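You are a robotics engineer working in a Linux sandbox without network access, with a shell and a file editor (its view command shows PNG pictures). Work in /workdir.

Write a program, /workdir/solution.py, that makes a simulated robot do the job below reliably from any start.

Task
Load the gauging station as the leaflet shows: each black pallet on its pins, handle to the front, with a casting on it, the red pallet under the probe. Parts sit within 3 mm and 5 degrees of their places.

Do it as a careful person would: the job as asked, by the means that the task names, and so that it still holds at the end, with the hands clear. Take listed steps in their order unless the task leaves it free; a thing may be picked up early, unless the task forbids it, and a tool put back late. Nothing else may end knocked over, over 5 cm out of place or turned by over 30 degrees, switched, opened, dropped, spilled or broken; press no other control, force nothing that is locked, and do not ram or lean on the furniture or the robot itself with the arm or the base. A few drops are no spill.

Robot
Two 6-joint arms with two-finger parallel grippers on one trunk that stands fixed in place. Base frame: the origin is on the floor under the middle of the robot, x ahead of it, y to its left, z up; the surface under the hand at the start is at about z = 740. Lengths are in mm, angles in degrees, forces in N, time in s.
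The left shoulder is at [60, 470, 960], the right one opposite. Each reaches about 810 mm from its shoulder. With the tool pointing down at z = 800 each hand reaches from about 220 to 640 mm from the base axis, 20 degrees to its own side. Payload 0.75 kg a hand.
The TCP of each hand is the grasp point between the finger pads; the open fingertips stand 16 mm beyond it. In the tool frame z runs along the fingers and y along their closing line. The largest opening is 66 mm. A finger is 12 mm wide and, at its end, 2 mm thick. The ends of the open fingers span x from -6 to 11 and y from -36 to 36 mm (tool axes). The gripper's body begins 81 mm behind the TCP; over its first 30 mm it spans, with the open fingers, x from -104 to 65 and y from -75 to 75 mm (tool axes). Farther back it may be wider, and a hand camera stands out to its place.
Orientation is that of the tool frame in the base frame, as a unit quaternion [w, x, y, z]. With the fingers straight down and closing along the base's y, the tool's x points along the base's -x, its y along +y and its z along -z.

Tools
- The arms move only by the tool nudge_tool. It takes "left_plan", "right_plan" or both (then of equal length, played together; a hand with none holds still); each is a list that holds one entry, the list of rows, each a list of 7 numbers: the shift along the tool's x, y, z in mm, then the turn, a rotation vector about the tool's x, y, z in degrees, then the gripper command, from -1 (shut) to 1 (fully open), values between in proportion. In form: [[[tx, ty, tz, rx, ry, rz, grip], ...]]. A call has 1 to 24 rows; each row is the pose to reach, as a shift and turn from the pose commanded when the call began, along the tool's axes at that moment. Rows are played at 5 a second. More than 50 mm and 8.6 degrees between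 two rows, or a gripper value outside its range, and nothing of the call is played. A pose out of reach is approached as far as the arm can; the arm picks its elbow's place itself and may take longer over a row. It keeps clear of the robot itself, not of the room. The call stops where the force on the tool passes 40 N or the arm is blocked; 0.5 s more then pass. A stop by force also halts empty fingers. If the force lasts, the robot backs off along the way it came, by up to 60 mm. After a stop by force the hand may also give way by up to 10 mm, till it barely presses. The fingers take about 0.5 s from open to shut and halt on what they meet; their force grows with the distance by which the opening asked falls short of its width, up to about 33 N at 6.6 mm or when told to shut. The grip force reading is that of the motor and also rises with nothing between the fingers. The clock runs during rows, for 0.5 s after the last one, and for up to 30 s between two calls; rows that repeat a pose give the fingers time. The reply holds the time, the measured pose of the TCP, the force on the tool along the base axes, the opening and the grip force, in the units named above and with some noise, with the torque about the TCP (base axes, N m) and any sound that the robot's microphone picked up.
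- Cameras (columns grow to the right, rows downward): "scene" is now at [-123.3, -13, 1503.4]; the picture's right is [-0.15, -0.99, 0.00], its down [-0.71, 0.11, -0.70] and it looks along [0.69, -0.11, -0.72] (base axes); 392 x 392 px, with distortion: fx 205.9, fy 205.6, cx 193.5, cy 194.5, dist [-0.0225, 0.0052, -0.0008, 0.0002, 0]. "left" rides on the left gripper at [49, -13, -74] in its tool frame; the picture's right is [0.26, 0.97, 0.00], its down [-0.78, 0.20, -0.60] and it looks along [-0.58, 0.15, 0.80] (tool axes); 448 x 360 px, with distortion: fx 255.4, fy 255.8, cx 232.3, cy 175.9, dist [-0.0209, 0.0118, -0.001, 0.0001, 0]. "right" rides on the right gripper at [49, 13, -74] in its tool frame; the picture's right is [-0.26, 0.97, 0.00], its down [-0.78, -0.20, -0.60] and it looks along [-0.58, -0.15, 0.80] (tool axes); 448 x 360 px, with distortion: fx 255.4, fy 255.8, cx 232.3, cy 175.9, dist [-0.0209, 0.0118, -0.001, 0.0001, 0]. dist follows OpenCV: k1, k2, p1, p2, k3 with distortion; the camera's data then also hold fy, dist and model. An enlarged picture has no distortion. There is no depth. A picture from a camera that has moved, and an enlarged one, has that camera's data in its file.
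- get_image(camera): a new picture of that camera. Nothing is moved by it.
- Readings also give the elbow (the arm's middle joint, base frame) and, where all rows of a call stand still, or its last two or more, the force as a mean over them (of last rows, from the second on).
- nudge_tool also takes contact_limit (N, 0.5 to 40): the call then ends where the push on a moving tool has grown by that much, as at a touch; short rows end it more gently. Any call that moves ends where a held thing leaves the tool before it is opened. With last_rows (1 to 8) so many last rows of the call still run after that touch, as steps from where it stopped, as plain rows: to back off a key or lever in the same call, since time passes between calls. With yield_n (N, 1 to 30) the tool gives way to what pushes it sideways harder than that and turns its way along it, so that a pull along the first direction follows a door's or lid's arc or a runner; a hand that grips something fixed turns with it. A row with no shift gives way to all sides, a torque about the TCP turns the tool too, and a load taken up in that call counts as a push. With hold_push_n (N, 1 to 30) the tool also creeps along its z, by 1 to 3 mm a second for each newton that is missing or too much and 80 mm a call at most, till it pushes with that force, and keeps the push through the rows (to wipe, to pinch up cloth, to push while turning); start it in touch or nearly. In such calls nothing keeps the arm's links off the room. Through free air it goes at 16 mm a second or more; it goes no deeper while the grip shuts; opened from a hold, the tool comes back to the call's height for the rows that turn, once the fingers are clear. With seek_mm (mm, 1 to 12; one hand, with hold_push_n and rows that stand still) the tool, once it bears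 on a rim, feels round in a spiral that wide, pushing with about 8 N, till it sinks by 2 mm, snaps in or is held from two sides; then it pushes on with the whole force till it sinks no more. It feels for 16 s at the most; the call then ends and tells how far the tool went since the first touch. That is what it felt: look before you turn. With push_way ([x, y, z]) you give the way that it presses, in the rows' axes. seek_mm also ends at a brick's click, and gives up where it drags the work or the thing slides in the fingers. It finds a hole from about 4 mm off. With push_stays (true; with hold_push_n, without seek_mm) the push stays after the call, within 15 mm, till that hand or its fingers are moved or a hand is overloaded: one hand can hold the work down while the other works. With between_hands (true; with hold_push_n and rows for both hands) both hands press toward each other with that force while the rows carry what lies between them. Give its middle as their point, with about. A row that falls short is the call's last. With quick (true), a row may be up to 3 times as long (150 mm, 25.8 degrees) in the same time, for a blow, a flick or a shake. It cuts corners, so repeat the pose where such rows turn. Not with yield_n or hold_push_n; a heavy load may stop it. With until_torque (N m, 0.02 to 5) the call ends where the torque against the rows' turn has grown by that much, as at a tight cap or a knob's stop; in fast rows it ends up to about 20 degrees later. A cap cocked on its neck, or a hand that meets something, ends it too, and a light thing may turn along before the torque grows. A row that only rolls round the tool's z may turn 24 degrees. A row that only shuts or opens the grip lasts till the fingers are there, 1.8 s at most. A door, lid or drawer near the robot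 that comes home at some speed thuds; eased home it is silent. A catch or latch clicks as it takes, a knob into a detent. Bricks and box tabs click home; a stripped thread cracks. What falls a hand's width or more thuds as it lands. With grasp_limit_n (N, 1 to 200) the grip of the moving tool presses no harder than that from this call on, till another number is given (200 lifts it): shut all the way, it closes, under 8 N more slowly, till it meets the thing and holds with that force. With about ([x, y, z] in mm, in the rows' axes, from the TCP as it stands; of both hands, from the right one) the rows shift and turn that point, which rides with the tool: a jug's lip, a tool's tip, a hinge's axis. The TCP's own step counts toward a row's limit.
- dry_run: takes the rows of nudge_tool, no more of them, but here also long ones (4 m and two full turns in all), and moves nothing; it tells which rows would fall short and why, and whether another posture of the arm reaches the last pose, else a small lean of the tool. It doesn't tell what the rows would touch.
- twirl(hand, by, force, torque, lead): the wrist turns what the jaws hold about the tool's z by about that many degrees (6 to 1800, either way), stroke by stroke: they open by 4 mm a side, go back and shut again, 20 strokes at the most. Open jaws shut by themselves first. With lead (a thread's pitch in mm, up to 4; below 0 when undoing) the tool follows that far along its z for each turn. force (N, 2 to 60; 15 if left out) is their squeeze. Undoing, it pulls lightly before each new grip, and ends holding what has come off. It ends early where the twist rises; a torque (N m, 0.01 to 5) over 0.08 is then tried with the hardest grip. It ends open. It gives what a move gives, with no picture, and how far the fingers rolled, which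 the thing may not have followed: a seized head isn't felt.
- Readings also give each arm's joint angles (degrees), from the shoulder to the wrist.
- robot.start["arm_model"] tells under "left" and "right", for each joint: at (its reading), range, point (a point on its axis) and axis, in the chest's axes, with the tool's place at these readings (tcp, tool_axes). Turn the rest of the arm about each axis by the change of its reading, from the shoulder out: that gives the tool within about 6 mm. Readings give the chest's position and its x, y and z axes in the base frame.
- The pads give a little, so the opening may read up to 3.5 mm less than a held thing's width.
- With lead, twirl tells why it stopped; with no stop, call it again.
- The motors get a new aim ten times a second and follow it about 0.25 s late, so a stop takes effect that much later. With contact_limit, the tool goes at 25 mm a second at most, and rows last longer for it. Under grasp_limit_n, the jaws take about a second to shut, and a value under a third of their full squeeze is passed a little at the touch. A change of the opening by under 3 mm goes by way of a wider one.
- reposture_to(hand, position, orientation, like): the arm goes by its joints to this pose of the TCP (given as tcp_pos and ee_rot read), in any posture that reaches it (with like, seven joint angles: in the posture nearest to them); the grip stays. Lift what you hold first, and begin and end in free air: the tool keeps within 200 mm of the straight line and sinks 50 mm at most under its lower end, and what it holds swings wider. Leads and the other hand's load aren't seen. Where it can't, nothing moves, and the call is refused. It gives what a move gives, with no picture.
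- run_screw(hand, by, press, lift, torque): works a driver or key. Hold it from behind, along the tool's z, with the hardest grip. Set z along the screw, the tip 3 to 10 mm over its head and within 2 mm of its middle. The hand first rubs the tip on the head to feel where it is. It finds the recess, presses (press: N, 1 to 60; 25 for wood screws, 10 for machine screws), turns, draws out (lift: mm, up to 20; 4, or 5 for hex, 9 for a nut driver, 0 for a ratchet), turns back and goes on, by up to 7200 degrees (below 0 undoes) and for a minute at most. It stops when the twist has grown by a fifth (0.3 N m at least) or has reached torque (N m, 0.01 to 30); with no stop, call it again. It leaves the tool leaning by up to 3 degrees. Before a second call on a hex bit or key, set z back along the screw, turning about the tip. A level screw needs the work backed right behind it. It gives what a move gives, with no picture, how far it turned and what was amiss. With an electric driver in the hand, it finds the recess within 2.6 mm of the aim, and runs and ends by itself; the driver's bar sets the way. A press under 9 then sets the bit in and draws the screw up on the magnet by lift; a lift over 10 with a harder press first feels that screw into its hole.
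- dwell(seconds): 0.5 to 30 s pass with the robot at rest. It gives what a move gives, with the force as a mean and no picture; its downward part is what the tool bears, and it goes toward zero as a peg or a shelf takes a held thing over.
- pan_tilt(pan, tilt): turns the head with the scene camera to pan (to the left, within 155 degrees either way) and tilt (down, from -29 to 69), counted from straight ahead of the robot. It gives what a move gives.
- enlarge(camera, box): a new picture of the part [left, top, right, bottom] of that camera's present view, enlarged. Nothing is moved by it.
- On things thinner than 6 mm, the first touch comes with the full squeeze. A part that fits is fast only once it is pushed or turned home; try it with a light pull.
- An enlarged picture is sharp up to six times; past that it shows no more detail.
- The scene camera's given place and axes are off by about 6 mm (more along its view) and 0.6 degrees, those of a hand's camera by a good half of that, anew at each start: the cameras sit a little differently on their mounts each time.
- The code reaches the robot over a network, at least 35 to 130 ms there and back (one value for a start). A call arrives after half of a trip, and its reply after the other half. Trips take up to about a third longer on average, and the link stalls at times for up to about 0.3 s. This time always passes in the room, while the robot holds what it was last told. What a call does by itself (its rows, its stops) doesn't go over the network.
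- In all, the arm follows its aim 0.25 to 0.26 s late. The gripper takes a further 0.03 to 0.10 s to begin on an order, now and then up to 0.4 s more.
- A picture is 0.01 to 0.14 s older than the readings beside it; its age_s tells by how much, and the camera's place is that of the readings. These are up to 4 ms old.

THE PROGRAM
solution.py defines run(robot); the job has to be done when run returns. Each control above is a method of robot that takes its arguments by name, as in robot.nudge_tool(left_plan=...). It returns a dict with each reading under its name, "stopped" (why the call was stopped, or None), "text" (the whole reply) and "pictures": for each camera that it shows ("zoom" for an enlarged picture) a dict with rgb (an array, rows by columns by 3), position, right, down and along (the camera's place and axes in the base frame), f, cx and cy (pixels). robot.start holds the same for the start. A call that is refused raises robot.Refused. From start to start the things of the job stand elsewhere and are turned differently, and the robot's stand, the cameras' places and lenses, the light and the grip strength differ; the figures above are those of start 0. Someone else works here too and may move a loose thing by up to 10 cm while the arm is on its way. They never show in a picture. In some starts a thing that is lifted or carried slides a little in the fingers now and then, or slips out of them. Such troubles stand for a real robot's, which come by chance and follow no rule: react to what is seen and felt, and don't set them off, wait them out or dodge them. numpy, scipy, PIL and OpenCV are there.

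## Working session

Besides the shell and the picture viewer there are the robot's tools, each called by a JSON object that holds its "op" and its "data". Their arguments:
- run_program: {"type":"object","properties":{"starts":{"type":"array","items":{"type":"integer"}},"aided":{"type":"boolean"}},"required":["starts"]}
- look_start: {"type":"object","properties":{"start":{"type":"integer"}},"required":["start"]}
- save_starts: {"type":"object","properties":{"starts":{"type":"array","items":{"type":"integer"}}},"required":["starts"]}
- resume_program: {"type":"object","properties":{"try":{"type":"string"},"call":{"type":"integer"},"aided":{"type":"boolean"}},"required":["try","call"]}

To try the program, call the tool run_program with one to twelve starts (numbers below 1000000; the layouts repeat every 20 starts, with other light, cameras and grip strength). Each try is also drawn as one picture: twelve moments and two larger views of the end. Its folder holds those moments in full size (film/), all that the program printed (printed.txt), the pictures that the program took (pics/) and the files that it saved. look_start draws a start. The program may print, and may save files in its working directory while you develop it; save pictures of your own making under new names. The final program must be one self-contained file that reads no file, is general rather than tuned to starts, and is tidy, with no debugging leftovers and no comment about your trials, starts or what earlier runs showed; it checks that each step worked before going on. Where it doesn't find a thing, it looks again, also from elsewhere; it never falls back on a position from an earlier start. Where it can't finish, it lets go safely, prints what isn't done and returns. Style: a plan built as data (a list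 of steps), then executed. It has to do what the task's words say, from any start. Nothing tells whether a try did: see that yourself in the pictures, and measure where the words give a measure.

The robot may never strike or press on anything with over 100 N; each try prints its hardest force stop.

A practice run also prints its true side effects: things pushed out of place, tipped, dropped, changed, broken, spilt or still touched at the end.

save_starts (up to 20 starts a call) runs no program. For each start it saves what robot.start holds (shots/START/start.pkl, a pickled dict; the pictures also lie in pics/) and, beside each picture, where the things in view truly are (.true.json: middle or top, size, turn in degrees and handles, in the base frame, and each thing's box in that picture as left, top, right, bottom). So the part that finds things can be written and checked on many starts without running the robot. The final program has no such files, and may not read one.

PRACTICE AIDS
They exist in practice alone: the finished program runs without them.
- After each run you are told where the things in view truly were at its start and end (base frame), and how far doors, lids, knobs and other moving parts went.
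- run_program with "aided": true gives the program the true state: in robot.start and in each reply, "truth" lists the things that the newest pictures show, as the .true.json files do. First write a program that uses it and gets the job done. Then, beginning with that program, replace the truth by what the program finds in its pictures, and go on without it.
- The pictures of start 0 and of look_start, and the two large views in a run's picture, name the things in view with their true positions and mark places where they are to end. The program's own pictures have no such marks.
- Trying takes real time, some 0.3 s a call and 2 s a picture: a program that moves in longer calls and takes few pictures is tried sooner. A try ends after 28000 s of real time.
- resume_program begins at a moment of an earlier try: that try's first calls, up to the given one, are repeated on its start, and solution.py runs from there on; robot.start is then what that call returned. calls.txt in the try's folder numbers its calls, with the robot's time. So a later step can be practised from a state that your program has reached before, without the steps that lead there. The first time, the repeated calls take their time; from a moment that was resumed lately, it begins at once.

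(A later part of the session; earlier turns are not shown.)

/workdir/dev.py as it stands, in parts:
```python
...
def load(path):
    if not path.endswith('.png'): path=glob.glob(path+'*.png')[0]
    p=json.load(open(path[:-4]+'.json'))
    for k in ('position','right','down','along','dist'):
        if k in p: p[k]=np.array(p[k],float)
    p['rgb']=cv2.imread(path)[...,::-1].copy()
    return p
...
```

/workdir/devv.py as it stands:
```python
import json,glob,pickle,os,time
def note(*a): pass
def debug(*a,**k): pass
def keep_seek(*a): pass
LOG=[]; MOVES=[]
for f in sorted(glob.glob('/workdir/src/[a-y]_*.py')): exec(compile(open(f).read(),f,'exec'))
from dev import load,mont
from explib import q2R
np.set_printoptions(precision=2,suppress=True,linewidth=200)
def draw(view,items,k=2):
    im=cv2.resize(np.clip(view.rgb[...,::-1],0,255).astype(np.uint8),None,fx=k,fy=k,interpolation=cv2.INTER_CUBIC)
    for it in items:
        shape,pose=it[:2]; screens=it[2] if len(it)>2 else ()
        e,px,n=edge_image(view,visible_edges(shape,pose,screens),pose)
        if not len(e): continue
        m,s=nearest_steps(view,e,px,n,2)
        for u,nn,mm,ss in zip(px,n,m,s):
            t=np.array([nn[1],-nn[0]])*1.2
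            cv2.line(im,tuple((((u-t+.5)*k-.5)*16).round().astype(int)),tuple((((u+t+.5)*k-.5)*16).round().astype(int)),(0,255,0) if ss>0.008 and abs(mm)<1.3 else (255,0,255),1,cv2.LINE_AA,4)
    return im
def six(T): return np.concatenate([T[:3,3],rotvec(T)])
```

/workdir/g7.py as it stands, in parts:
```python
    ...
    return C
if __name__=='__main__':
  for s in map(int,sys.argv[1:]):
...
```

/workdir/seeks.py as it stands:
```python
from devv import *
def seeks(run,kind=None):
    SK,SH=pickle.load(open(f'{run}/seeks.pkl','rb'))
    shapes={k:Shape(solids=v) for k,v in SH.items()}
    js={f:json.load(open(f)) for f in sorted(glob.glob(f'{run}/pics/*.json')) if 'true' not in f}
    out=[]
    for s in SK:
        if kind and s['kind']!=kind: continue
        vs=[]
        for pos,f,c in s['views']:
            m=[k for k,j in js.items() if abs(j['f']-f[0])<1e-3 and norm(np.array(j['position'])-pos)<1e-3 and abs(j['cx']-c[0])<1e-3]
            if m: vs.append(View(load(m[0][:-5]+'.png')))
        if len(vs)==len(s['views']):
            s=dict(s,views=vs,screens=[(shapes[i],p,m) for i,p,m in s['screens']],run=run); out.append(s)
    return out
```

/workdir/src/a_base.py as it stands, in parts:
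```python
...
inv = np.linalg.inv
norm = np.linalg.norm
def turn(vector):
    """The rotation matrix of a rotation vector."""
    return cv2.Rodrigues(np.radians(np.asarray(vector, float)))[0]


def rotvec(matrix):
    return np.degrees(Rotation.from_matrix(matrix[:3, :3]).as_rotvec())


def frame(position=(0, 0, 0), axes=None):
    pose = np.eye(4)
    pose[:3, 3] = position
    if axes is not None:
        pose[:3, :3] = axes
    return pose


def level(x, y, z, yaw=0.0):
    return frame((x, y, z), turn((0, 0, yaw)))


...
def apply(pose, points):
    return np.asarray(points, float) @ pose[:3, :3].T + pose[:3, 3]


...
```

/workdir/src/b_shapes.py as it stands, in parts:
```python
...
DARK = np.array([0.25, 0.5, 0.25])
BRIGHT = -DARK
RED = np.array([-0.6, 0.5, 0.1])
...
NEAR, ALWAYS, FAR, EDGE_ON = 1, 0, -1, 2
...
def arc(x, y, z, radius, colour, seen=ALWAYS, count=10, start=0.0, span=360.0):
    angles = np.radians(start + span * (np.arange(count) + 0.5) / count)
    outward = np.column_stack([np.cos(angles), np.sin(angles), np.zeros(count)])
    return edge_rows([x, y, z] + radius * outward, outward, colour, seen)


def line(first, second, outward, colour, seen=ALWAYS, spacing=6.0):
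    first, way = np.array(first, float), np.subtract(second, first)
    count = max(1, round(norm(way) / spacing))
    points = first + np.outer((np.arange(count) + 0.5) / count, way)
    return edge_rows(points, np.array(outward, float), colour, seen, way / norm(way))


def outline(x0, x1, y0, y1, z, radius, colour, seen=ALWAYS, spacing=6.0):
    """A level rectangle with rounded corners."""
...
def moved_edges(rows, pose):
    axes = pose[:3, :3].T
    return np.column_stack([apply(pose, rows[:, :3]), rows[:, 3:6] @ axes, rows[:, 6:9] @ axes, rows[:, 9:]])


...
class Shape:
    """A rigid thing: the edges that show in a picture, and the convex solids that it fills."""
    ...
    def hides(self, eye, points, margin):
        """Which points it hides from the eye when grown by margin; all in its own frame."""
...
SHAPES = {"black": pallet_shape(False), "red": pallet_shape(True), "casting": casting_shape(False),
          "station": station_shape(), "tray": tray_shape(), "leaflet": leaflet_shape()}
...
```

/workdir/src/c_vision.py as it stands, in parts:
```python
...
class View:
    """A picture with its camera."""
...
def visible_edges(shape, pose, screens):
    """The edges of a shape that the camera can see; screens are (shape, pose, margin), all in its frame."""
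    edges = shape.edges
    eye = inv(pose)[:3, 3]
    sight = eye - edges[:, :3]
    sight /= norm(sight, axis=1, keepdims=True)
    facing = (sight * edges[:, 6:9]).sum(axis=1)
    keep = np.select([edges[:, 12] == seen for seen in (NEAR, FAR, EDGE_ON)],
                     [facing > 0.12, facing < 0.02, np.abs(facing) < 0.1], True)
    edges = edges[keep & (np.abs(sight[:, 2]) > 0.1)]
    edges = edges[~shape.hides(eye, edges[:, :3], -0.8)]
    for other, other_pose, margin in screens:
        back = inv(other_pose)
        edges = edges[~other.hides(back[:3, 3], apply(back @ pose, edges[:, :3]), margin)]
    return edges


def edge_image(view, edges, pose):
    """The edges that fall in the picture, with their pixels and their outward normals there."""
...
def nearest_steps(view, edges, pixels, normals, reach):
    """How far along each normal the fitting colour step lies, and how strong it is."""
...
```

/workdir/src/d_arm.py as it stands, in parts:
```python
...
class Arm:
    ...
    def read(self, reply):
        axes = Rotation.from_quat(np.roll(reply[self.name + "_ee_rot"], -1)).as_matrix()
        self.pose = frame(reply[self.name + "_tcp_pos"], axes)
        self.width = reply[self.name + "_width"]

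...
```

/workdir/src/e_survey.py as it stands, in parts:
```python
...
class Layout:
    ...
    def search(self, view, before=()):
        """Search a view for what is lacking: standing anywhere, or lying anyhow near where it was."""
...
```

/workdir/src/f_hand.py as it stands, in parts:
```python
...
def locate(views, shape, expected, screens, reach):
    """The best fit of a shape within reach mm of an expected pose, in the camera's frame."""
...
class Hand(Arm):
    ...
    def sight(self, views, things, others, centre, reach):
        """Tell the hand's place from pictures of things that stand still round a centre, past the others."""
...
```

View /workdir/view/m.png

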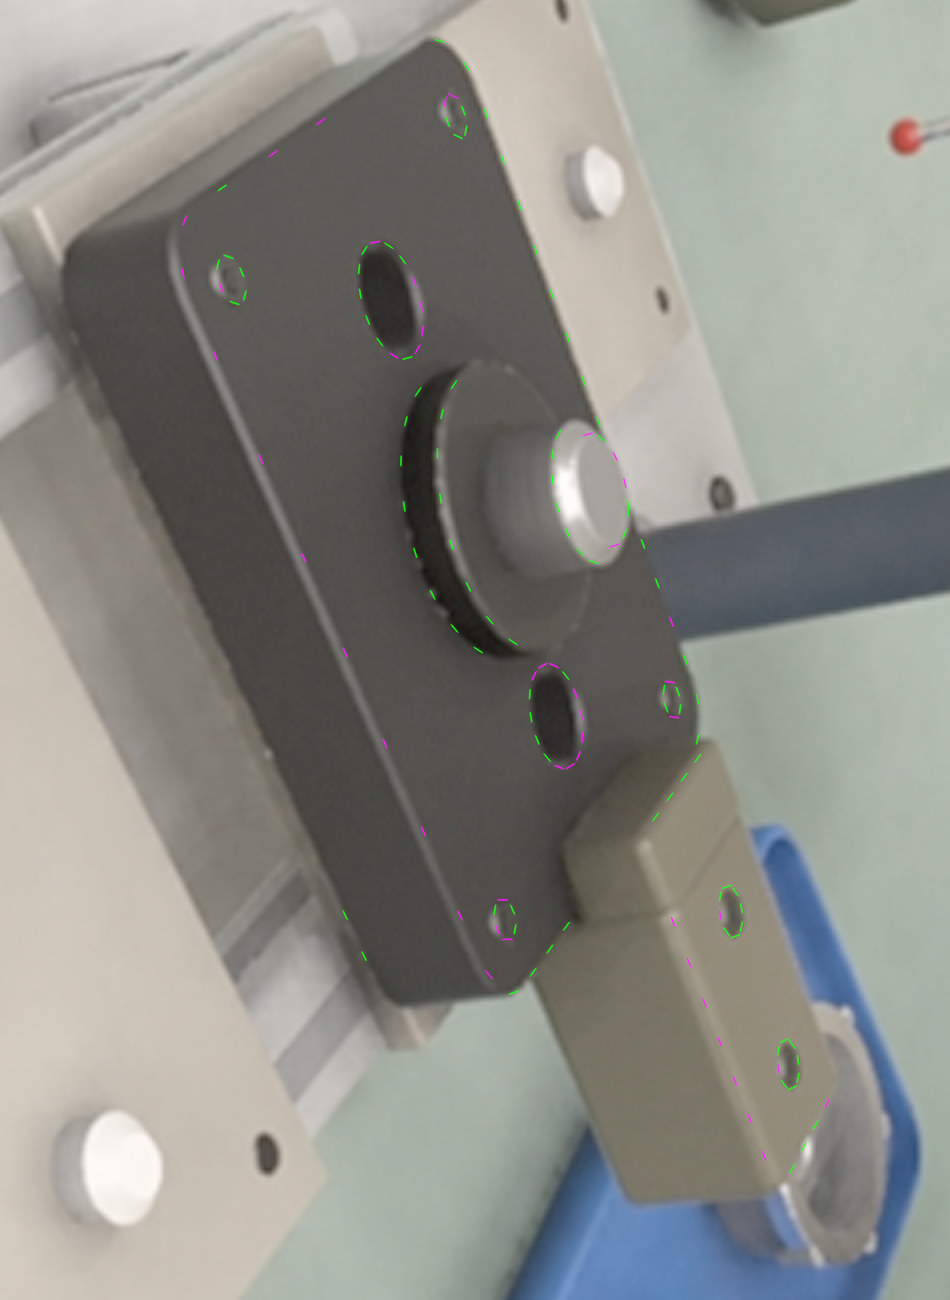

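```bash
cd /workdir && cat > h2.py <<'E'
# collect the close views of recent runs, with the FINAL offsets where there is one
from seeks import *
import re
out=[]
for run in sorted(glob.glob('runs/04[468]_start*')+glob.glob('runs/038_start*')):
    if not os.path.exists(run+'/seeks.pkl'): continue
    fin={}; n=None
    for l in open(run+'/dbg.txt'):
        m=re.match(r'(\d+) ',l)
        if m: n=int(m.group(1))
        if 'FINAL' in l:
            m=re.search(r'\[([^\]]*)\]',l); fin[n]=np.array(m.group(1).split(),float)
    try: S=seeks(run)
    except Exception as e: print(run,e); continue
    k=0
    for s in S:
        s['final']=fin.get(s['n']) if not s['kind'].startswith('group') else None
        if s['kind'].startswith('group station') or s['share']<.6: continue
        k+=1
        if s['final'] is None and run.endswith('048_start104') and k%4: continue
        v=s['views'][0]
        out.append(dict(run=run,n=s['n'],kind=s['kind'],pose=s['pose'],expected=s['expected'],final=s['final'],share=s['share'],
            pic=dict(rgb=v.rgb.astype(np.uint8),f=v.f[0],fy=v.f[1],cx=v.centre[0],cy=v.centre[1],dist=v.dist,position=v.pose[:3,3],right=v.pose[:3,0],down=v.pose[:3,1],along=v.pose[:3,2]),
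            screens=[([h.points for h in sh.hulls],p,m) for sh,p,m in s['screens']]))
    print(run,len(S),len(fin),flush=True)
pickle.dump(out,open('close.pkl','wb'))
import collections; print(collections.Counter((s['kind'],s['final'] is not None) for s in out))
E
python3 h2.py; ls -la close.pkl
```

```text
runs/038_start21 28 2
runs/038_start22 15 0
runs/038_start23 15 1
runs/038_start24 101 6
runs/038_start25 22 1
runs/038_start27 81 6
runs/046_start101 90 7
runs/046_start104 95 7
runs/046_start105 75 7
runs/046_start109 30 2
runs/046_start112 129 5
runs/046_start113 81 7
runs/048_start104 358 12
runs/048_start109 76 7
runs/048_start112 81 7
Counter({('black', False): 356, ('casting', False): 225, ('station where it was', False): 76, ('red', False): 53, ('black where it was', False): 50, ('black', True): 42, ('casting where it was', False): 40, ('casting', True): 29, ('station', False): 26, ('group black', False): 21, ('group casting', False): 16, ('red where it was', False): 15, ('red', True): 6, ('group red', False): 5})
-rw-r--r-- 1 agent agent 466280584 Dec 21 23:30 close.pkl
```

```bash
cd /workdir && cp -r src src_bak7 && python3 - <<'E'
p='src/c_vision.py'; s=open(p).read()
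s=s.replace("""    edges = edges[keep & (np.abs(sight[:, 2]) > 0.1)]
    edges = edges[~shape.hides(eye, edges[:, :3], -0.8)]
    for other, other_pose, margin in screens:
        back = inv(other_pose)
        edges = edges[~other.hides(back[:3, 3], apply(back @ pose, edges[:, :3]), margin)]
    return edges
""","""    keep &= np.abs(sight[:, 2]) > 0.1
    keep[keep] = ~shape.hides(eye, edges[keep, :3], -0.8)
    lifted = edges[:, :3] + 7 * sight  # off whatever it stands on
    for other, other_pose, margin in screens:
        back = inv(other_pose)
        keep[keep] = ~other.hides(back[:3, 3], apply(back @ pose, lifted[keep]), margin)
    return edges[keep]
""")
open(p,'w').write(s)
E
cat > h3.py <<'E'
from devv import *
import sys
_c={}
def shp(pts):
    k=(len(pts),round(float(sum(p.sum() for p in pts)),3))
    if k not in _c: _c[k]=Shape(solids=pts)
    return _c[k]
def data(kinds):
    D=[s for s in pickle.load(open('close.pkl','rb')) if s['kind'] in kinds]
    for s in D: s['screens']=[(shp(a),p,m) for a,p,m in s['screens']]
    return D
def mk(groups,base):
    sh=Shape.__new__(Shape); sh.__dict__.update(base.__dict__)
    sh.edges=np.vstack([np.column_stack([g,np.full(len(g),i)]) for i,g in enumerate(groups.values())]); return sh
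def adjust(groups,base,D,anch={},iters=6,sig=1.0):
    sh=mk(groups,base); e0=sh.edges.copy(); G=len(groups); off=np.zeros((G,2)); poses=[s['pose'] for s in D]; V=[View(s['pic']) for s in D]
    prior=np.full((G,2),sig)
    for k,(a,b) in anch.items(): prior[list(groups).index(k)]=(a,b)
    for it in range(iters):
        reach=[4,3,2.5,2,2,2,2,2,2][it]; H=np.zeros((2*G,)*2); g=np.zeros(len(H)); st=[]; back=[]
        gi=e0[:,13].astype(int); hor=e0[:,6:9]*[1,1,0]
        sh.edges=e0.copy(); sh.edges[:,:3]+=hor*off[gi,:1]; sh.edges[:,2]+=off[gi,1]
        for j,(v,d) in enumerate(zip(V,D)):
            P=poses[j]; e,px,nn=edge_image(v,visible_edges(sh,P,d['screens']),P); m,s=nearest_steps(v,e,px,nn,reach)
            pts=apply(P,e[:,:3]); push=nn*v.f/pts[:,2:]; push=np.column_stack([push,-(push*pts[:,:2]).sum(1)/pts[:,2]])@P[:3,:3]
            A=np.hstack([push,np.radians(np.cross(e[:,:3],push))]); J=np.zeros((len(e),2*G)); k=e[:,13].astype(int)
            J[np.arange(len(e)),2*k]=(push*e[:,6:9]*[1,1,0]).sum(1); J[np.arange(len(e)),2*k+1]=push[:,2]
            w=np.clip((s-.005)/.03,0,1)/(1+(m/(reach*.5))**2)**2/.7**2
            N=inv(A.T@(A*w[:,None])+np.eye(6)/400); B=A.T@(J*w[:,None]); a=A.T@(w*m)
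            H+=J.T@(J*w[:,None])-B.T@N@B; g+=J.T@(w*m)-B.T@N@a; back.append((N,B,a))
            eye=inv(P)[:3,3]; st.append(np.column_stack([k,m,s,np.full(len(k),np.degrees(np.arcsin(eye[2]/norm(eye))))]))
        H/=len(D)/10; g/=len(D)/10
        H+=np.diag(1/prior.ravel()**2); g-=off.ravel()/prior.ravel()**2
        x=np.linalg.solve(H,g); off+=x.reshape(G,2)
        for j,(N,B,a) in enumerate(back):
            y=N@(a-B@x); poses[j]=poses[j]@frame(y[:3],turn(y[3:]))
    st=np.vstack(st); sd=np.sqrt(np.diag(inv(H))).reshape(G,2)
    for i,k in enumerate(groups):
        r=st[st[:,0]==i]
        if len(r):
            ok=(r[:,2]>.008)&(abs(r[:,1])<1.3); lo=r[:,3]<38
            print(f'{k:14s} dr {off[i,0]:5.2f} dz {off[i,1]:5.2f} sd {sd[i]} n {len(r):5d} found {ok.mean():.2f} low {ok[lo].mean():.2f} bias low {np.mean(r[ok&lo,1]):5.2f} high {np.mean(r[ok&~lo,1]):5.2f} rms {np.sqrt(np.mean(r[ok,1]**2)):.2f} str {np.median(r[:,2]):.3f}')
    return sh,poses
def finals(D,shape,show=False):
    R=[]
    for s in D:
        if s['final'] is None: continue
        v=View(s['pic']); f=locate([v],shape,s['expected'],s['screens'],10); o=frame(s['final'][:3],turn(s['final'][3:]))@inv(s['pose'])@f.pose
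        eye=inv(f.pose)[:3,3]; u=eye/norm(eye); d=o[:3,3]@u; d0=s['final'][:3]@u
        R.append((d0,d,norm(o[:3,3]-d*u),f.share,s['share'],norm(rotvec(o))))
        if show: print(s['run'][5:],s['n'],f'dist {norm(eye):.0f} el {np.degrees(np.arcsin(u[2])):.0f}',np.array(R[-1]))
    R=np.array(R); R=R[abs(R[:,0])<6]; print('n',len(R),'mean',R.mean(0),'sd',R.std(0),'max',abs(R).max(0),'min share',R[:,3].min())
def uprights(x,y,r,z0,z1,colour,start,span=90,n=3):
    return np.vstack([moved_edges(line((r,0,z0),(r,0,z1),(1,0,0),colour,EDGE_ON,(z1-z0)/n),level(x,y,0,yaw)) for yaw in np.arange(start,start+span+1,10)])
def pallet_groups(red):
    body,fitting=(RED,-RED) if red else (DARK,BRIGHT); V=np.vstack
    g=dict(far=outline(-49.95, 49.95, -39.95, 39.95, 15.8, 8, body, FAR), bottom=outline(-49.85, 49.85, -39.85, 39.85, 0.4, 8, DARK, NEAR),
      neartop=outline(-49.9, 49.9, -39.9, 39.9, 15.2, 8, BRIGHT, NEAR, spacing=12),
      holes=V([arc(x, 0, 15.9, 6.4 if red else 6.8, -RED if red else DARK, count=14) for x in (-28,28)]),
      screws=V([arc(x, y, 16.3, 2.5, fitting, count=6) for x, y in corners(41, 31)]),
      hscrews=V([arc(x, 0, 30.2, 3.4, DARK, count=8) for x in (-60, -85)]),
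      hendfar=line((-97.2, -11, 29.4), (-97.2, 11, 29.4), (-1, 0, 0), DARK, FAR), hendnear=line((-97.0, -11, 29.4), (-97.0, 11, 29.4), (-1, 0, 0), BRIGHT, NEAR),
      hinfar=line((-40.1, -11, 28.9), (-40.1, 11, 28.9), (1, 0, 0), fitting, FAR), hinnear=line((-40.7, -11, 29.2), (-40.7, 11, 29.2), (1, 0, 0), BRIGHT, NEAR),
      hsidefar=V([line((-94, 14.6 * side, 28.4), (-68, 14.6 * side, 28.4), (0, side, 0), DARK, FAR) for side in (-1,1)]),
      hsidenear=V([line((-94, 14.1 * side, 29.3), (-50, 14.1 * side, 29.3), (0, side, 0), BRIGHT, NEAR) for side in (-1,1)]),
      hbottom=V([line((-94, 14.6 * side, 6), (-56, 14.6 * side, 6), (0, side, 0), DARK, NEAR) for side in (-1,1)]),
      hendbottom=line((-97.4, -11, 6), (-97.4, 11, 6), (-1, 0, 0), DARK, NEAR),
      corners=V([uprights(x,y,8,2,14,body,a) for x,y,a in((42,32,0),(-42,32,90),(-42,-32,180),(42,-32,270))]),
      hcorners=V([uprights(-95.6,y,2,8,28,DARK,a,n=4) for y,a in((12.7,90),(-12.7,180))]))
    if red: g.update(ringfar=arc(0, 0, 37.85, 19.95, BRIGHT, FAR, count=24),ringnear=arc(0, 0, 37.4, 19.6, BRIGHT, NEAR, count=24),bore=arc(0, 0, 38.1, 9.7, DARK, count=16))
    else: g.update(spnear=arc(0, 0, 32, 8.5, BRIGHT, NEAR, count=16),spfar=arc(0, 0, 34, 6.8, BRIGHT, FAR, count=12),bosstop=arc(0, 0, 21.4, 17.5, BRIGHT, NEAR, count=20),bossfoot=arc(0, 0, 16.3, 17.7, DARK, NEAR, count=20))
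    return g
if __name__=='__main__':
    kind=sys.argv[1]; D=data([kind,'group '+kind]); finals(D,SHAPES[kind],True)
    D2=D[::3] if kind=='black' else D
    sh,poses=adjust(pallet_groups(kind=='red'),SHAPES[kind],D2,dict(holes=(1,.05)))
    sh.edges=sh.edges[:,:13]; finals(D,sh,True)
E
time python3 h3.py black
```

```text
038_start21 23 dist 331 el 41 [-1.13 -1.19  0.78  0.77  0.77  0.13]
038_start21 34 dist 287 el 52 [-0.44 -0.44  0.86  0.94  0.94  0.12]
038_start23 14 dist 331 el 53 [0.15 0.11 0.59 0.89 0.9  0.55]
038_start24 30 dist 315 el 37 [-2.24 -1.35  0.28  0.78  0.76  0.29]
038_start24 49 dist 277 el 53 [0.56 0.56 0.37 0.94 0.94 0.33]
038_start24 62 dist 273 el 42 [-1.05 -1.05  0.51  0.96  0.96  0.32]
038_start25 12 dist 272 el 40 [-0.62 -0.69  0.63  0.75  0.74  0.44]
038_start27 23 dist 225 el 39 [-1.03 -1.03  0.82  0.85  0.85  0.15]
038_start27 38 dist 279 el 53 [-0.43 -0.19  0.69  0.88  0.88  0.19]
038_start27 49 dist 276 el 42 [0.42 0.42 0.93 0.94 0.93 0.26]
046_start101 22 dist 337 el 51 [-0.52 -0.52  0.71  0.83  0.83  0.29]
046_start101 33 dist 341 el 53 [0.26 0.7  1.01 0.92 0.92 0.44]
046_start101 51 dist 280 el 53 [-0.46 -0.01  0.7   0.96  0.95  0.63]
046_start104 12 dist 317 el 47 [-2.29 -2.22  0.77  0.76  0.76  0.51]
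046_start104 23 dist 383 el 49 [-1.61 -1.52  0.53  0.8   0.8   0.42]
046_start104 36 dist 339 el 55 [-0.09  0.43  0.42  0.91  0.89  0.56]
046_start104 48 dist 341 el 55 [-0.49  0.03  0.55  0.95  0.94  0.56]
046_start105 12 dist 263 el 53 [-1.12 -0.58  0.97  0.86  0.83  0.35]
046_start105 23 dist 346 el 51 [0.51 0.5  0.5  0.9  0.9  0.11]
046_start105 34 dist 342 el 51 [-0.49 -0.51  1.01  0.93  0.93  0.38]
046_start109 19 dist 347 el 49 [0.7  0.69 0.58 0.91 0.92 0.15]
046_start109 33 dist 357 el 51 [0.27 0.8  0.39 0.96 0.95 0.44]
046_start112 17 dist 356 el 50 [-1.36 -1.36  0.97  0.8   0.79  0.47]
046_start112 28 dist 338 el 53 [0.03 0.11 1.23 0.92 0.92 0.2 ]
046_start112 41 dist 339 el 53 [0.65 0.65 0.32 0.91 0.91 0.58]
046_start113 14 dist 283 el 50 [-0.98  0.18  0.71  0.72  0.71  0.58]
046_start113 28 dist 335 el 55 [0.59 0.52 0.87 0.9  0.91 0.38]
046_start113 39 dist 332 el 43 [0.86 0.73 0.98 0.94 0.95 0.55]
048_start104 21 dist 369 el 32 [-3.09 -2.13  0.81  0.72  0.65  0.48]
048_start104 45 dist 375 el 33 [-2.87 -2.19  0.35  0.73  0.69  0.44]
048_start104 93 dist 375 el 33 [-2.79 -2.57  0.39  0.74  0.74  0.77]
048_start104 106 dist 371 el 32 [-2.7  -1.13  0.33  0.73  0.71  0.28]
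048_start104 220 dist 373 el 33 [-3.2  -3.01  0.26  0.72  0.68  0.67]
048_start104 293 dist 366 el 54 [0.13 0.09 0.4  0.8  0.8  0.46]
048_start104 307 dist 347 el 54 [0.3  0.95 0.5  0.92 0.9  0.97]
048_start104 320 dist 351 el 54 [-0.25  0.3   0.06  0.95  0.95  0.61]
048_start109 11 dist 402 el 32 [-0.98 -0.81  0.27  0.81  0.81  0.16]
048_start109 23 dist 344 el 54 [0.31 0.3  0.38 0.92 0.92 0.25]
048_start109 34 dist 350 el 55 [1.16 1.08 0.56 0.94 0.94 0.1 ]
048_start112 15 dist 349 el 53 [-0.12 -0.12  0.59  0.83  0.83  0.31]
048_start112 26 dist 341 el 43 [0.52 0.48 0.31 0.9  0.89 0.32]
048_start112 37 dist 411 el 43 [0.41 0.4  0.17 0.9  0.9  0.55]
n 42 mean [-0.58 -0.35  0.6   0.86  0.86  0.4 ] sd [1.16 1.03 0.27 0.08 0.09 0.19] max [3.2  3.01 1.23 0.96 0.96 0.97] min share 0.7177914110429447
far            dr -0.01 dz -0.53 sd [0.08 0.13] n  2844 found 0.94 low 0.91 bias low  0.04 high -0.00 rms 0.25 str 0.234
bottom         dr  0.17 dz  0.32 sd [0.09 0.15] n  2475 found 0.88 low 0.94 bias low -0.06 high  0.03 rms 0.29 str 0.141
neartop        dr -0.53 dz -0.45 sd [0.24 0.26] n  1385 found 0.42 low 0.65 bias low  0.08 high -0.26 rms 0.44 str 0.094
holes          dr -0.09 dz  0.01 sd [0.03 0.05] n  3556 found 0.77 low 0.66 bias low -0.26 high  0.02 rms 0.47 str 0.153
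screws         dr -0.14 dz -0.20 sd [0.03 0.09] n  2528 found 0.87 low 0.67 bias low  0.45 high  0.07 rms 0.55 str 0.066
hscrews        dr -0.07 dz -0.28 sd [0.04 0.11] n  1986 found 0.93 low 0.89 bias low -0.19 high  0.01 rms 0.34 str 0.110
hendfar        dr  0.29 dz -0.78 sd [0.21 0.38] n   438 found 0.42 low 0.17 bias low -0.21 high -0.00 rms 0.39 str 0.000
hendnear       dr  0.03 dz -0.04 sd [0.69 0.92] n     8 found 0.38 low nan bias low   nan high  0.33 rms 0.37 str 0.060
hinfar         dr -0.03 dz  0.06 sd [0.18 0.62] n   166 found 0.69 low 0.83 bias low  0.15 high -0.11 rms 0.56 str 0.140
hinnear        dr -0.17 dz -0.20 sd [0.32 0.53] n   206 found 0.80 low 0.76 bias low -0.32 high  0.02 rms 0.50 str 0.131
hsidefar       dr  0.18 dz -0.34 sd [0.26 0.4 ] n   213 found 0.93 low nan bias low   nan high  0.01 rms 0.19 str 0.122
hsidenear      dr -0.21 dz -0.49 sd [0.21 0.27] n   825 found 0.71 low 0.34 bias low  0.49 high  0.10 rms 0.41 str 0.058
hbottom        dr -0.09 dz -0.45 sd [0.19 0.25] n   711 found 0.89 low 0.90 bias low  0.13 high -0.02 rms 0.35 str 0.145
hendbottom     dr  0.13 dz -0.06 sd [0.67 0.94] n     7 found 0.43 low nan bias low   nan high  0.13 rms 0.14 str 0.014
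corners        dr -0.21 dz  0.00 sd [0.05 1.  ] n  1536 found 0.93 low 0.91 bias low -0.02 high -0.00 rms 0.42 str 0.176
hcorners       dr -0.13 dz  0.00 sd [0.08 1.  ] n   925 found 0.92 low 0.76 bias low -0.00 high -0.03 rms 0.36 str 0.123
spnear         dr  0.07 dz -0.09 sd [0.11 0.16] n   935 found 0.96 low 0.97 bias low -0.04 high -0.05 rms 0.31 str 0.210
spfar          dr -0.28 dz  0.04 sd [0.1  0.16] n   862 found 0.83 low 0.59 bias low  0.16 high -0.08 rms 0.57 str 0.193
bosstop        dr -0.10 dz -0.45 sd [0.11 0.17] n  1088 found 0.99 low 0.98 bias low -0.03 high -0.02 rms 0.42 str 0.282
bossfoot       dr  0.13 dz  0.00 sd [0.11 0.17] n  1089 found 0.98 low 0.97 bias low -0.05 high  0.05 rms 0.32 str 0.124
038_start21 23 dist 330 el 41 [-1.13 -0.6   0.68  0.83  0.77  0.4 ]
038_start21 34 dist 287 el 52 [-0.44  0.04  0.68  0.88  0.94  0.08]
038_start23 14 dist 331 el 53 [0.15 0.55 0.4  0.87 0.9  0.49]
038_start24 30 dist 315 el 38 [-2.25 -0.92  0.05  0.83  0.76  0.22]
038_start24 49 dist 276 el 53 [0.56 1.14 0.29 0.89 0.94 0.14]
038_start24 62 dist 272 el 42 [-1.05 -0.3   0.32  0.95  0.96  0.14]
038_start25 12 dist 271 el 40 [-0.62 -0.46  0.57  0.81  0.74  0.51]
038_start27 23 dist 224 el 40 [-1.03 -0.79  0.57  0.86  0.85  0.29]
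038_start27 38 dist 278 el 54 [-0.43  0.17  0.53  0.83  0.88  0.04]
038_start27 49 dist 276 el 42 [0.42 0.37 0.63 0.82 0.93 0.14]
046_start101 22 dist 336 el 51 [-0.52 -0.21  0.57  0.85  0.83  0.16]
046_start101 33 dist 341 el 53 [0.26 1.03 0.79 0.86 0.92 0.38]
046_start101 51 dist 280 el 54 [-0.46  0.26  0.62  0.89  0.95  0.54]
046_start104 12 dist 316 el 48 [-2.29 -1.81  0.57  0.81  0.76  0.4 ]
046_start104 23 dist 383 el 49 [-1.61 -0.99  0.34  0.83  0.8   0.29]
046_start104 36 dist 338 el 55 [-0.09  0.85  0.36  0.83  0.89  0.49]
046_start104 48 dist 341 el 55 [-0.49  0.36  0.34  0.85  0.94  0.6 ]
046_start105 12 dist 263 el 53 [-1.12 -0.42  0.73  0.82  0.83  0.2 ]
046_start105 23 dist 346 el 52 [0.51 0.67 0.29 0.88 0.9  0.18]
046_start105 34 dist 341 el 51 [-0.49 -0.2   0.85  0.9   0.93  0.25]
046_start109 19 dist 346 el 49 [0.7  1.43 0.66 0.89 0.92 0.17]
046_start109 33 dist 356 el 51 [0.27 1.2  0.34 0.88 0.95 0.26]
046_start112 17 dist 355 el 50 [-1.36 -1.03  0.81  0.83  0.79  0.23]
046_start112 28 dist 337 el 53 [0.03 1.11 1.23 0.86 0.92 0.27]
046_start112 41 dist 338 el 53 [0.64 1.22 0.15 0.9  0.91 0.42]
046_start113 14 dist 282 el 50 [-0.98  0.27  0.54  0.73  0.71  0.29]
046_start113 28 dist 334 el 55 [0.59 0.89 0.65 0.87 0.91 0.29]
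046_start113 39 dist 332 el 43 [0.86 0.7  0.75 0.9  0.95 0.29]
048_start104 21 dist 368 el 32 [-3.08 -0.75  0.79  0.76  0.65  0.3 ]
048_start104 45 dist 374 el 33 [-2.87 -0.68  0.28  0.78  0.69  0.3 ]
048_start104 93 dist 373 el 34 [-2.79 -0.78  0.48  0.78  0.74  0.41]
048_start104 106 dist 371 el 33 [-2.7  -0.62  0.14  0.75  0.71  0.24]
048_start104 220 dist 371 el 33 [-3.2  -1.24  0.14  0.76  0.68  0.56]
048_start104 293 dist 365 el 54 [0.13 0.65 0.16 0.85 0.8  0.28]
048_start104 307 dist 347 el 54 [0.3  1.2  0.33 0.85 0.9  0.96]
048_start104 320 dist 351 el 55 [-0.25  0.57  0.29  0.88  0.95  0.57]
048_start109 11 dist 401 el 32 [-0.98 -0.07  0.31  0.83  0.81  0.28]
048_start109 23 dist 344 el 54 [0.31 0.7  0.53 0.87 0.92 0.27]
048_start109 34 dist 350 el 55 [1.16 1.55 0.73 0.89 0.94 0.24]
048_start112 15 dist 348 el 53 [-0.12  0.58  0.77  0.86  0.83  0.41]
048_start112 26 dist 341 el 43 [0.52 1.   0.38 0.84 0.89 0.28]
048_start112 37 dist 409 el 43 [0.41 1.81 0.34 0.88 0.9  0.52]
n 42 mean [-0.58  0.2   0.5   0.85  0.86  0.33] sd [1.16 0.86 0.24 0.05 0.09 0.17] max [3.2  1.81 1.23 0.95 0.96 0.96] min share 0.726775956284153/workdir/h3.py:42: RuntimeWarning: Mean of empty slice.
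  print(f'{k:14s} dr {off[i,0]:5.2f} dz {off[i,1]:5.2f} sd {sd[i]} n {len(r):5d} found {ok.mean():.2f} low {ok[lo].mean():.2f} bias low {np.mean(r[ok&lo,1]):5.2f} high {np.mean(r[ok&~lo,1]):5.2f} rms {np.sqrt(np.mean(r[ok,1]**2)):.2f} str {np.median(r[:,2]):.3f}')
numpy/_core/_methods.py:144: RuntimeWarning: invalid value encountered in scalar divide
  ret = ret.dtype.type(ret / rcount)
numpy/_core/fromnumeric.py:3860: RuntimeWarning: Mean of empty slice.
  return _methods._mean(a, axis=axis, dtype=dtype,

real	0m43.411s
user	0m40.472s
sys	0m1.226s
```

```bash
cd /workdir && cat > h4.py <<'E'
from h3 import *
import warnings; warnings.simplefilter('ignore')
kind=sys.argv[1]; D=data([kind,'group '+kind]); D2=D[::3] if kind=='black' else D
finals(D,SHAPES[kind])
for var in sys.argv[2:]:
    g=pallet_groups(kind=='red'); del g['hendbottom']
    if var=='a': del g['neartop'],g['hendnear']
    if var=='b': g['neartop']=outline(-49.35, 49.35, -39.35, 39.35, 16, 8, BRIGHT, NEAR, spacing=12)
    sh,poses=adjust(g,SHAPES[kind],D2,dict(holes=(1,.05)))
    sh.edges=sh.edges[:,:13]; finals(D,sh,kind=='red')
E
(python3 h4.py black a b > a.txt 2>&1 ; python3 h4.py red a b > b.txt 2>&1); cat a.txt b.txt
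```

```text
n 42 mean [-0.58 -0.35  0.6   0.86  0.86  0.4 ] sd [1.16 1.03 0.27 0.08 0.09 0.19] max [3.2  3.01 1.23 0.96 0.96 0.97] min share 0.7177914110429447
far            dr -0.01 dz -0.53 sd [0.08 0.13] n  2845 found 0.94 low 0.91 bias low  0.04 high -0.00 rms 0.25 str 0.234
bottom         dr  0.17 dz  0.30 sd [0.09 0.15] n  2476 found 0.87 low 0.94 bias low -0.06 high  0.03 rms 0.30 str 0.142
holes          dr -0.08 dz  0.01 sd [0.03 0.05] n  3556 found 0.77 low 0.66 bias low -0.26 high  0.02 rms 0.47 str 0.153
screws         dr -0.14 dz -0.20 sd [0.03 0.09] n  2529 found 0.87 low 0.66 bias low  0.43 high  0.07 rms 0.55 str 0.066
hscrews        dr -0.07 dz -0.28 sd [0.04 0.11] n  1986 found 0.93 low 0.89 bias low -0.19 high  0.01 rms 0.34 str 0.110
hendfar        dr  0.29 dz -0.78 sd [0.21 0.38] n   438 found 0.42 low 0.17 bias low -0.21 high -0.00 rms 0.38 str 0.000
hinfar         dr -0.03 dz  0.05 sd [0.18 0.62] n   166 found 0.69 low 0.83 bias low  0.16 high -0.14 rms 0.54 str 0.141
hinnear        dr -0.16 dz -0.19 sd [0.32 0.53] n   206 found 0.78 low 0.75 bias low -0.30 high -0.00 rms 0.49 str 0.132
hsidefar       dr  0.18 dz -0.35 sd [0.27 0.41] n   213 found 0.93 low nan bias low   nan high  0.01 rms 0.20 str 0.121
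hsidenear      dr -0.21 dz -0.49 sd [0.21 0.27] n   825 found 0.71 low 0.34 bias low  0.50 high  0.11 rms 0.42 str 0.058
hbottom        dr -0.09 dz -0.44 sd [0.19 0.25] n   711 found 0.89 low 0.90 bias low  0.13 high -0.02 rms 0.35 str 0.144
corners        dr -0.21 dz  0.00 sd [0.05 1.  ] n  1540 found 0.93 low 0.91 bias low -0.01 high  0.00 rms 0.42 str 0.177
hcorners       dr -0.13 dz  0.00 sd [0.08 1.  ] n   926 found 0.92 low 0.75 bias low -0.01 high -0.03 rms 0.36 str 0.125
spnear         dr  0.07 dz -0.09 sd [0.11 0.17] n   935 found 0.96 low 0.97 bias low -0.05 high -0.05 rms 0.31 str 0.210
spfar          dr -0.28 dz  0.04 sd [0.1  0.16] n   863 found 0.84 low 0.59 bias low  0.15 high -0.08 rms 0.57 str 0.192
bosstop        dr -0.10 dz -0.47 sd [0.11 0.17] n  1088 found 0.99 low 0.98 bias low -0.04 high -0.02 rms 0.43 str 0.281
bossfoot       dr  0.13 dz -0.01 sd [0.11 0.17] n  1089 found 0.98 low 0.97 bias low -0.05 high  0.05 rms 0.32 str 0.123
n 42 mean [-0.58  0.21  0.5   0.88  0.86  0.32] sd [1.16 0.85 0.24 0.06 0.09 0.17] max [3.2  1.86 1.22 0.96 0.96 0.96] min share 0.7455621301775148
far            dr -0.00 dz -0.54 sd [0.08 0.13] n  2843 found 0.94 low 0.91 bias low  0.04 high -0.00 rms 0.25 str 0.234
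bottom         dr  0.18 dz  0.34 sd [0.09 0.15] n  2475 found 0.87 low 0.94 bias low -0.08 high  0.03 rms 0.31 str 0.141
holes          dr -0.09 dz  0.01 sd [0.03 0.05] n  3556 found 0.76 low 0.66 bias low -0.27 high  0.02 rms 0.47 str 0.154
screws         dr -0.14 dz -0.20 sd [0.03 0.09] n  2528 found 0.88 low 0.68 bias low  0.44 high  0.07 rms 0.55 str 0.066
hscrews        dr -0.07 dz -0.28 sd [0.04 0.11] n  1986 found 0.93 low 0.90 bias low -0.19 high  0.01 rms 0.34 str 0.110
hendfar        dr  0.30 dz -0.79 sd [0.21 0.38] n   438 found 0.42 low 0.17 bias low -0.21 high -0.00 rms 0.39 str 0.000
hendnear       dr  0.04 dz -0.03 sd [0.69 0.92] n     8 found 0.38 low nan bias low   nan high  0.21 rms 0.32 str 0.050
hinfar         dr -0.03 dz  0.05 sd [0.18 0.62] n   166 found 0.69 low 0.83 bias low  0.16 high -0.12 rms 0.54 str 0.141
hinnear        dr -0.15 dz -0.19 sd [0.32 0.53] n   206 found 0.79 low 0.76 bias low -0.34 high -0.00 rms 0.51 str 0.131
hsidefar       dr  0.18 dz -0.35 sd [0.26 0.41] n   208 found 0.96 low nan bias low   nan high  0.01 rms 0.22 str 0.124
hsidenear      dr -0.21 dz -0.50 sd [0.21 0.27] n   825 found 0.72 low 0.33 bias low  0.42 high  0.10 rms 0.39 str 0.059
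hbottom        dr -0.08 dz -0.44 sd [0.19 0.25] n   712 found 0.89 low 0.91 bias low  0.14 high -0.02 rms 0.35 str 0.144
corners        dr -0.20 dz  0.00 sd [0.05 1.  ] n  1538 found 0.92 low 0.90 bias low -0.02 high -0.00 rms 0.42 str 0.178
hcorners       dr -0.13 dz  0.00 sd [0.08 1.  ] n   927 found 0.92 low 0.76 bias low  0.00 high -0.03 rms 0.36 str 0.124
spnear         dr  0.07 dz -0.09 sd [0.11 0.17] n   935 found 0.96 low 0.97 bias low -0.05 high -0.05 rms 0.32 str 0.210
spfar          dr -0.28 dz  0.05 sd [0.1  0.16] n   861 found 0.83 low 0.57 bias low  0.16 high -0.08 rms 0.58 str 0.193
bosstop        dr -0.09 dz -0.44 sd [0.11 0.17] n  1088 found 0.99 low 0.99 bias low -0.06 high -0.02 rms 0.42 str 0.281
bossfoot       dr  0.14 dz  0.01 sd [0.11 0.17] n  1089 found 0.98 low 0.99 bias low -0.06 high  0.05 rms 0.34 str 0.123
n 42 mean [-0.58  0.19  0.5   0.88  0.86  0.33] sd [1.16 0.85 0.24 0.06 0.09 0.17] max [3.2  1.85 1.22 0.96 0.96 0.97] min share 0.7457627118644068
n 6 mean [-0.74 -0.95  0.66  0.77  0.75  0.27] sd [0.32 0.38 0.27 0.04 0.04 0.1 ] max [1.41 1.46 1.06 0.84 0.83 0.42] min share 0.7183098591549296
far            dr -0.35 dz  0.35 sd [0.13 0.14] n   834 found 0.96 low 0.96 bias low  0.06 high  0.01 rms 0.28 str 0.137
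bottom         dr  0.15 dz  0.79 sd [0.1  0.14] n  1082 found 0.75 low 0.87 bias low -0.07 high  0.09 rms 0.35 str 0.061
holes          dr -0.18 dz -0.00 sd [0.04 0.05] n   992 found 0.91 low 0.93 bias low -0.15 high  0.07 rms 0.48 str 0.092
screws         dr  0.06 dz  0.06 sd [0.03 0.08] n   990 found 0.96 low 0.98 bias low  0.09 high -0.05 rms 0.29 str 0.163
hscrews        dr -0.08 dz  0.01 sd [0.04 0.1 ] n   845 found 0.92 low 0.88 bias low -0.08 high  0.06 rms 0.29 str 0.105
hendfar        dr  0.43 dz -0.76 sd [0.17 0.23] n   201 found 0.62 low 0.48 bias low -0.05 high -0.13 rms 0.51 str 0.039
hinfar         dr -0.10 dz  0.03 sd [0.41 0.89] n    60 found 1.00 low nan bias low   nan high -0.11 rms 0.44 str 0.100
hinnear        dr -0.35 dz  0.07 sd [0.56 0.47] n    43 found 0.74 low 0.63 bias low -0.10 high  0.12 rms 0.43 str 0.087
hsidefar       dr  0.10 dz -0.10 sd [0.43 0.72] n    64 found 1.00 low nan bias low   nan high  0.02 rms 0.19 str 0.078
hsidenear      dr -0.12 dz -0.04 sd [0.15 0.17] n   381 found 0.76 low 0.76 bias low -0.04 high  0.03 rms 0.30 str 0.028
hbottom        dr -0.03 dz -0.10 sd [0.16 0.19] n   300 found 0.92 low 0.96 bias low  0.09 high -0.11 rms 0.36 str 0.167
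corners        dr -0.26 dz  0.00 sd [0.06 1.  ] n   428 found 0.82 low 0.97 bias low  0.03 high -0.20 rms 0.43 str 0.077
hcorners       dr -0.25 dz -0.00 sd [0.08 1.  ] n   439 found 0.89 low 0.81 bias low -0.28 high  0.01 rms 0.58 str 0.071
ringfar        dr -0.35 dz  0.38 sd [0.11 0.15] n   620 found 0.56 low 0.24 bias low  0.04 high -0.01 rms 0.40 str 0.131
ringnear       dr  0.12 dz  0.12 sd [0.12 0.14] n   523 found 0.93 low 0.92 bias low  0.08 high -0.05 rms 0.36 str 0.193
bore           dr -0.13 dz  0.18 sd [0.05 0.09] n   886 found 0.66 low 0.64 bias low -0.09 high -0.00 rms 0.40 str 0.099
046_start101 100 dist 309 el 44 [-0.6  -0.34  0.91  0.87  0.83  0.15]
046_start105 82 dist 323 el 43 [-0.73 -0.85  1.03  0.8   0.77  0.37]
046_start113 89 dist 327 el 42 [-0.55 -0.11  0.4   0.79  0.7   0.31]
048_start104 381 dist 304 el 37 [-0.7  -0.5   0.38  0.82  0.76  0.34]
048_start109 83 dist 398 el 33 [-1.41 -0.71  0.43  0.88  0.74  0.43]
048_start112 90 dist 390 el 34 [-0.44  0.03  0.89  0.84  0.7   0.38]
n 6 mean [-0.74 -0.41  0.67  0.83  0.75  0.33] sd [0.32 0.31 0.27 0.03 0.04 0.09] max [1.41 0.85 1.03 0.88 0.83 0.43] min share 0.7862068965517242
far            dr -0.34 dz  0.36 sd [0.13 0.14] n   832 found 0.96 low 0.96 bias low  0.05 high  0.01 rms 0.28 str 0.137
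bottom         dr  0.16 dz  0.82 sd [0.1  0.14] n  1081 found 0.73 low 0.87 bias low -0.07 high  0.13 rms 0.37 str 0.061
neartop        dr -0.30 dz -0.78 sd [0.16 0.21] n   589 found 0.57 low 0.51 bias low  0.53 high  0.04 rms 0.72 str 0.066
holes          dr -0.17 dz -0.00 sd [0.04 0.05] n   992 found 0.91 low 0.93 bias low -0.16 high  0.07 rms 0.47 str 0.092
screws         dr  0.06 dz  0.07 sd [0.03 0.08] n   992 found 0.97 low 0.98 bias low  0.09 high -0.04 rms 0.31 str 0.163
hscrews        dr -0.08 dz  0.02 sd [0.04 0.1 ] n   844 found 0.92 low 0.88 bias low -0.08 high  0.07 rms 0.28 str 0.105
hendfar        dr  0.42 dz -0.76 sd [0.17 0.22] n   201 found 0.64 low 0.49 bias low -0.06 high -0.14 rms 0.52 str 0.038
hinfar         dr -0.09 dz  0.04 sd [0.41 0.89] n    60 found 1.00 low nan bias low   nan high -0.11 rms 0.44 str 0.100
hinnear        dr -0.34 dz  0.09 sd [0.56 0.47] n    43 found 0.74 low 0.63 bias low -0.11 high  0.12 rms 0.43 str 0.086
hsidefar       dr  0.10 dz -0.09 sd [0.43 0.72] n    64 found 1.00 low nan bias low   nan high  0.02 rms 0.20 str 0.077
hsidenear      dr -0.11 dz -0.02 sd [0.15 0.17] n   381 found 0.76 low 0.76 bias low -0.05 high  0.04 rms 0.29 str 0.027
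hbottom        dr -0.03 dz -0.08 sd [0.16 0.19] n   300 found 0.93 low 0.96 bias low  0.09 high -0.13 rms 0.37 str 0.165
corners        dr -0.26 dz  0.00 sd [0.06 1.  ] n   427 found 0.81 low 0.97 bias low  0.03 high -0.21 rms 0.43 str 0.077
hcorners       dr -0.26 dz -0.00 sd [0.08 1.  ] n   441 found 0.89 low 0.81 bias low -0.24 high  0.01 rms 0.58 str 0.071
ringfar        dr -0.34 dz  0.39 sd [0.11 0.15] n   620 found 0.56 low 0.25 bias low  0.05 high -0.01 rms 0.39 str 0.130
ringnear       dr  0.14 dz  0.15 sd [0.12 0.14] n   523 found 0.93 low 0.92 bias low  0.06 high -0.05 rms 0.36 str 0.193
bore           dr -0.13 dz  0.19 sd [0.05 0.09] n   886 found 0.66 low 0.64 bias low -0.09 high -0.01 rms 0.42 str 0.101
046_start101 100 dist 309 el 44 [-0.6  -0.48  0.9   0.87  0.83  0.13]
046_start105 82 dist 323 el 43 [-0.73 -0.89  1.02  0.8   0.77  0.36]
046_start113 89 dist 327 el 42 [-0.55 -0.1   0.4   0.75  0.7   0.32]
048_start104 381 dist 304 el 37 [-0.7  -0.48  0.38  0.77  0.76  0.34]
048_start109 83 dist 398 el 33 [-1.41 -0.72  0.43  0.82  0.74  0.42]
048_start112 90 dist 390 el 35 [-0.44  0.01  0.89  0.81  0.7   0.38]
n 6 mean [-0.74 -0.44  0.67  0.8   0.75  0.32] sd [0.32 0.32 0.27 0.04 0.04 0.09] max [1.41 0.89 1.02 0.87 0.83 0.42] min share 0.7515923566878981
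```

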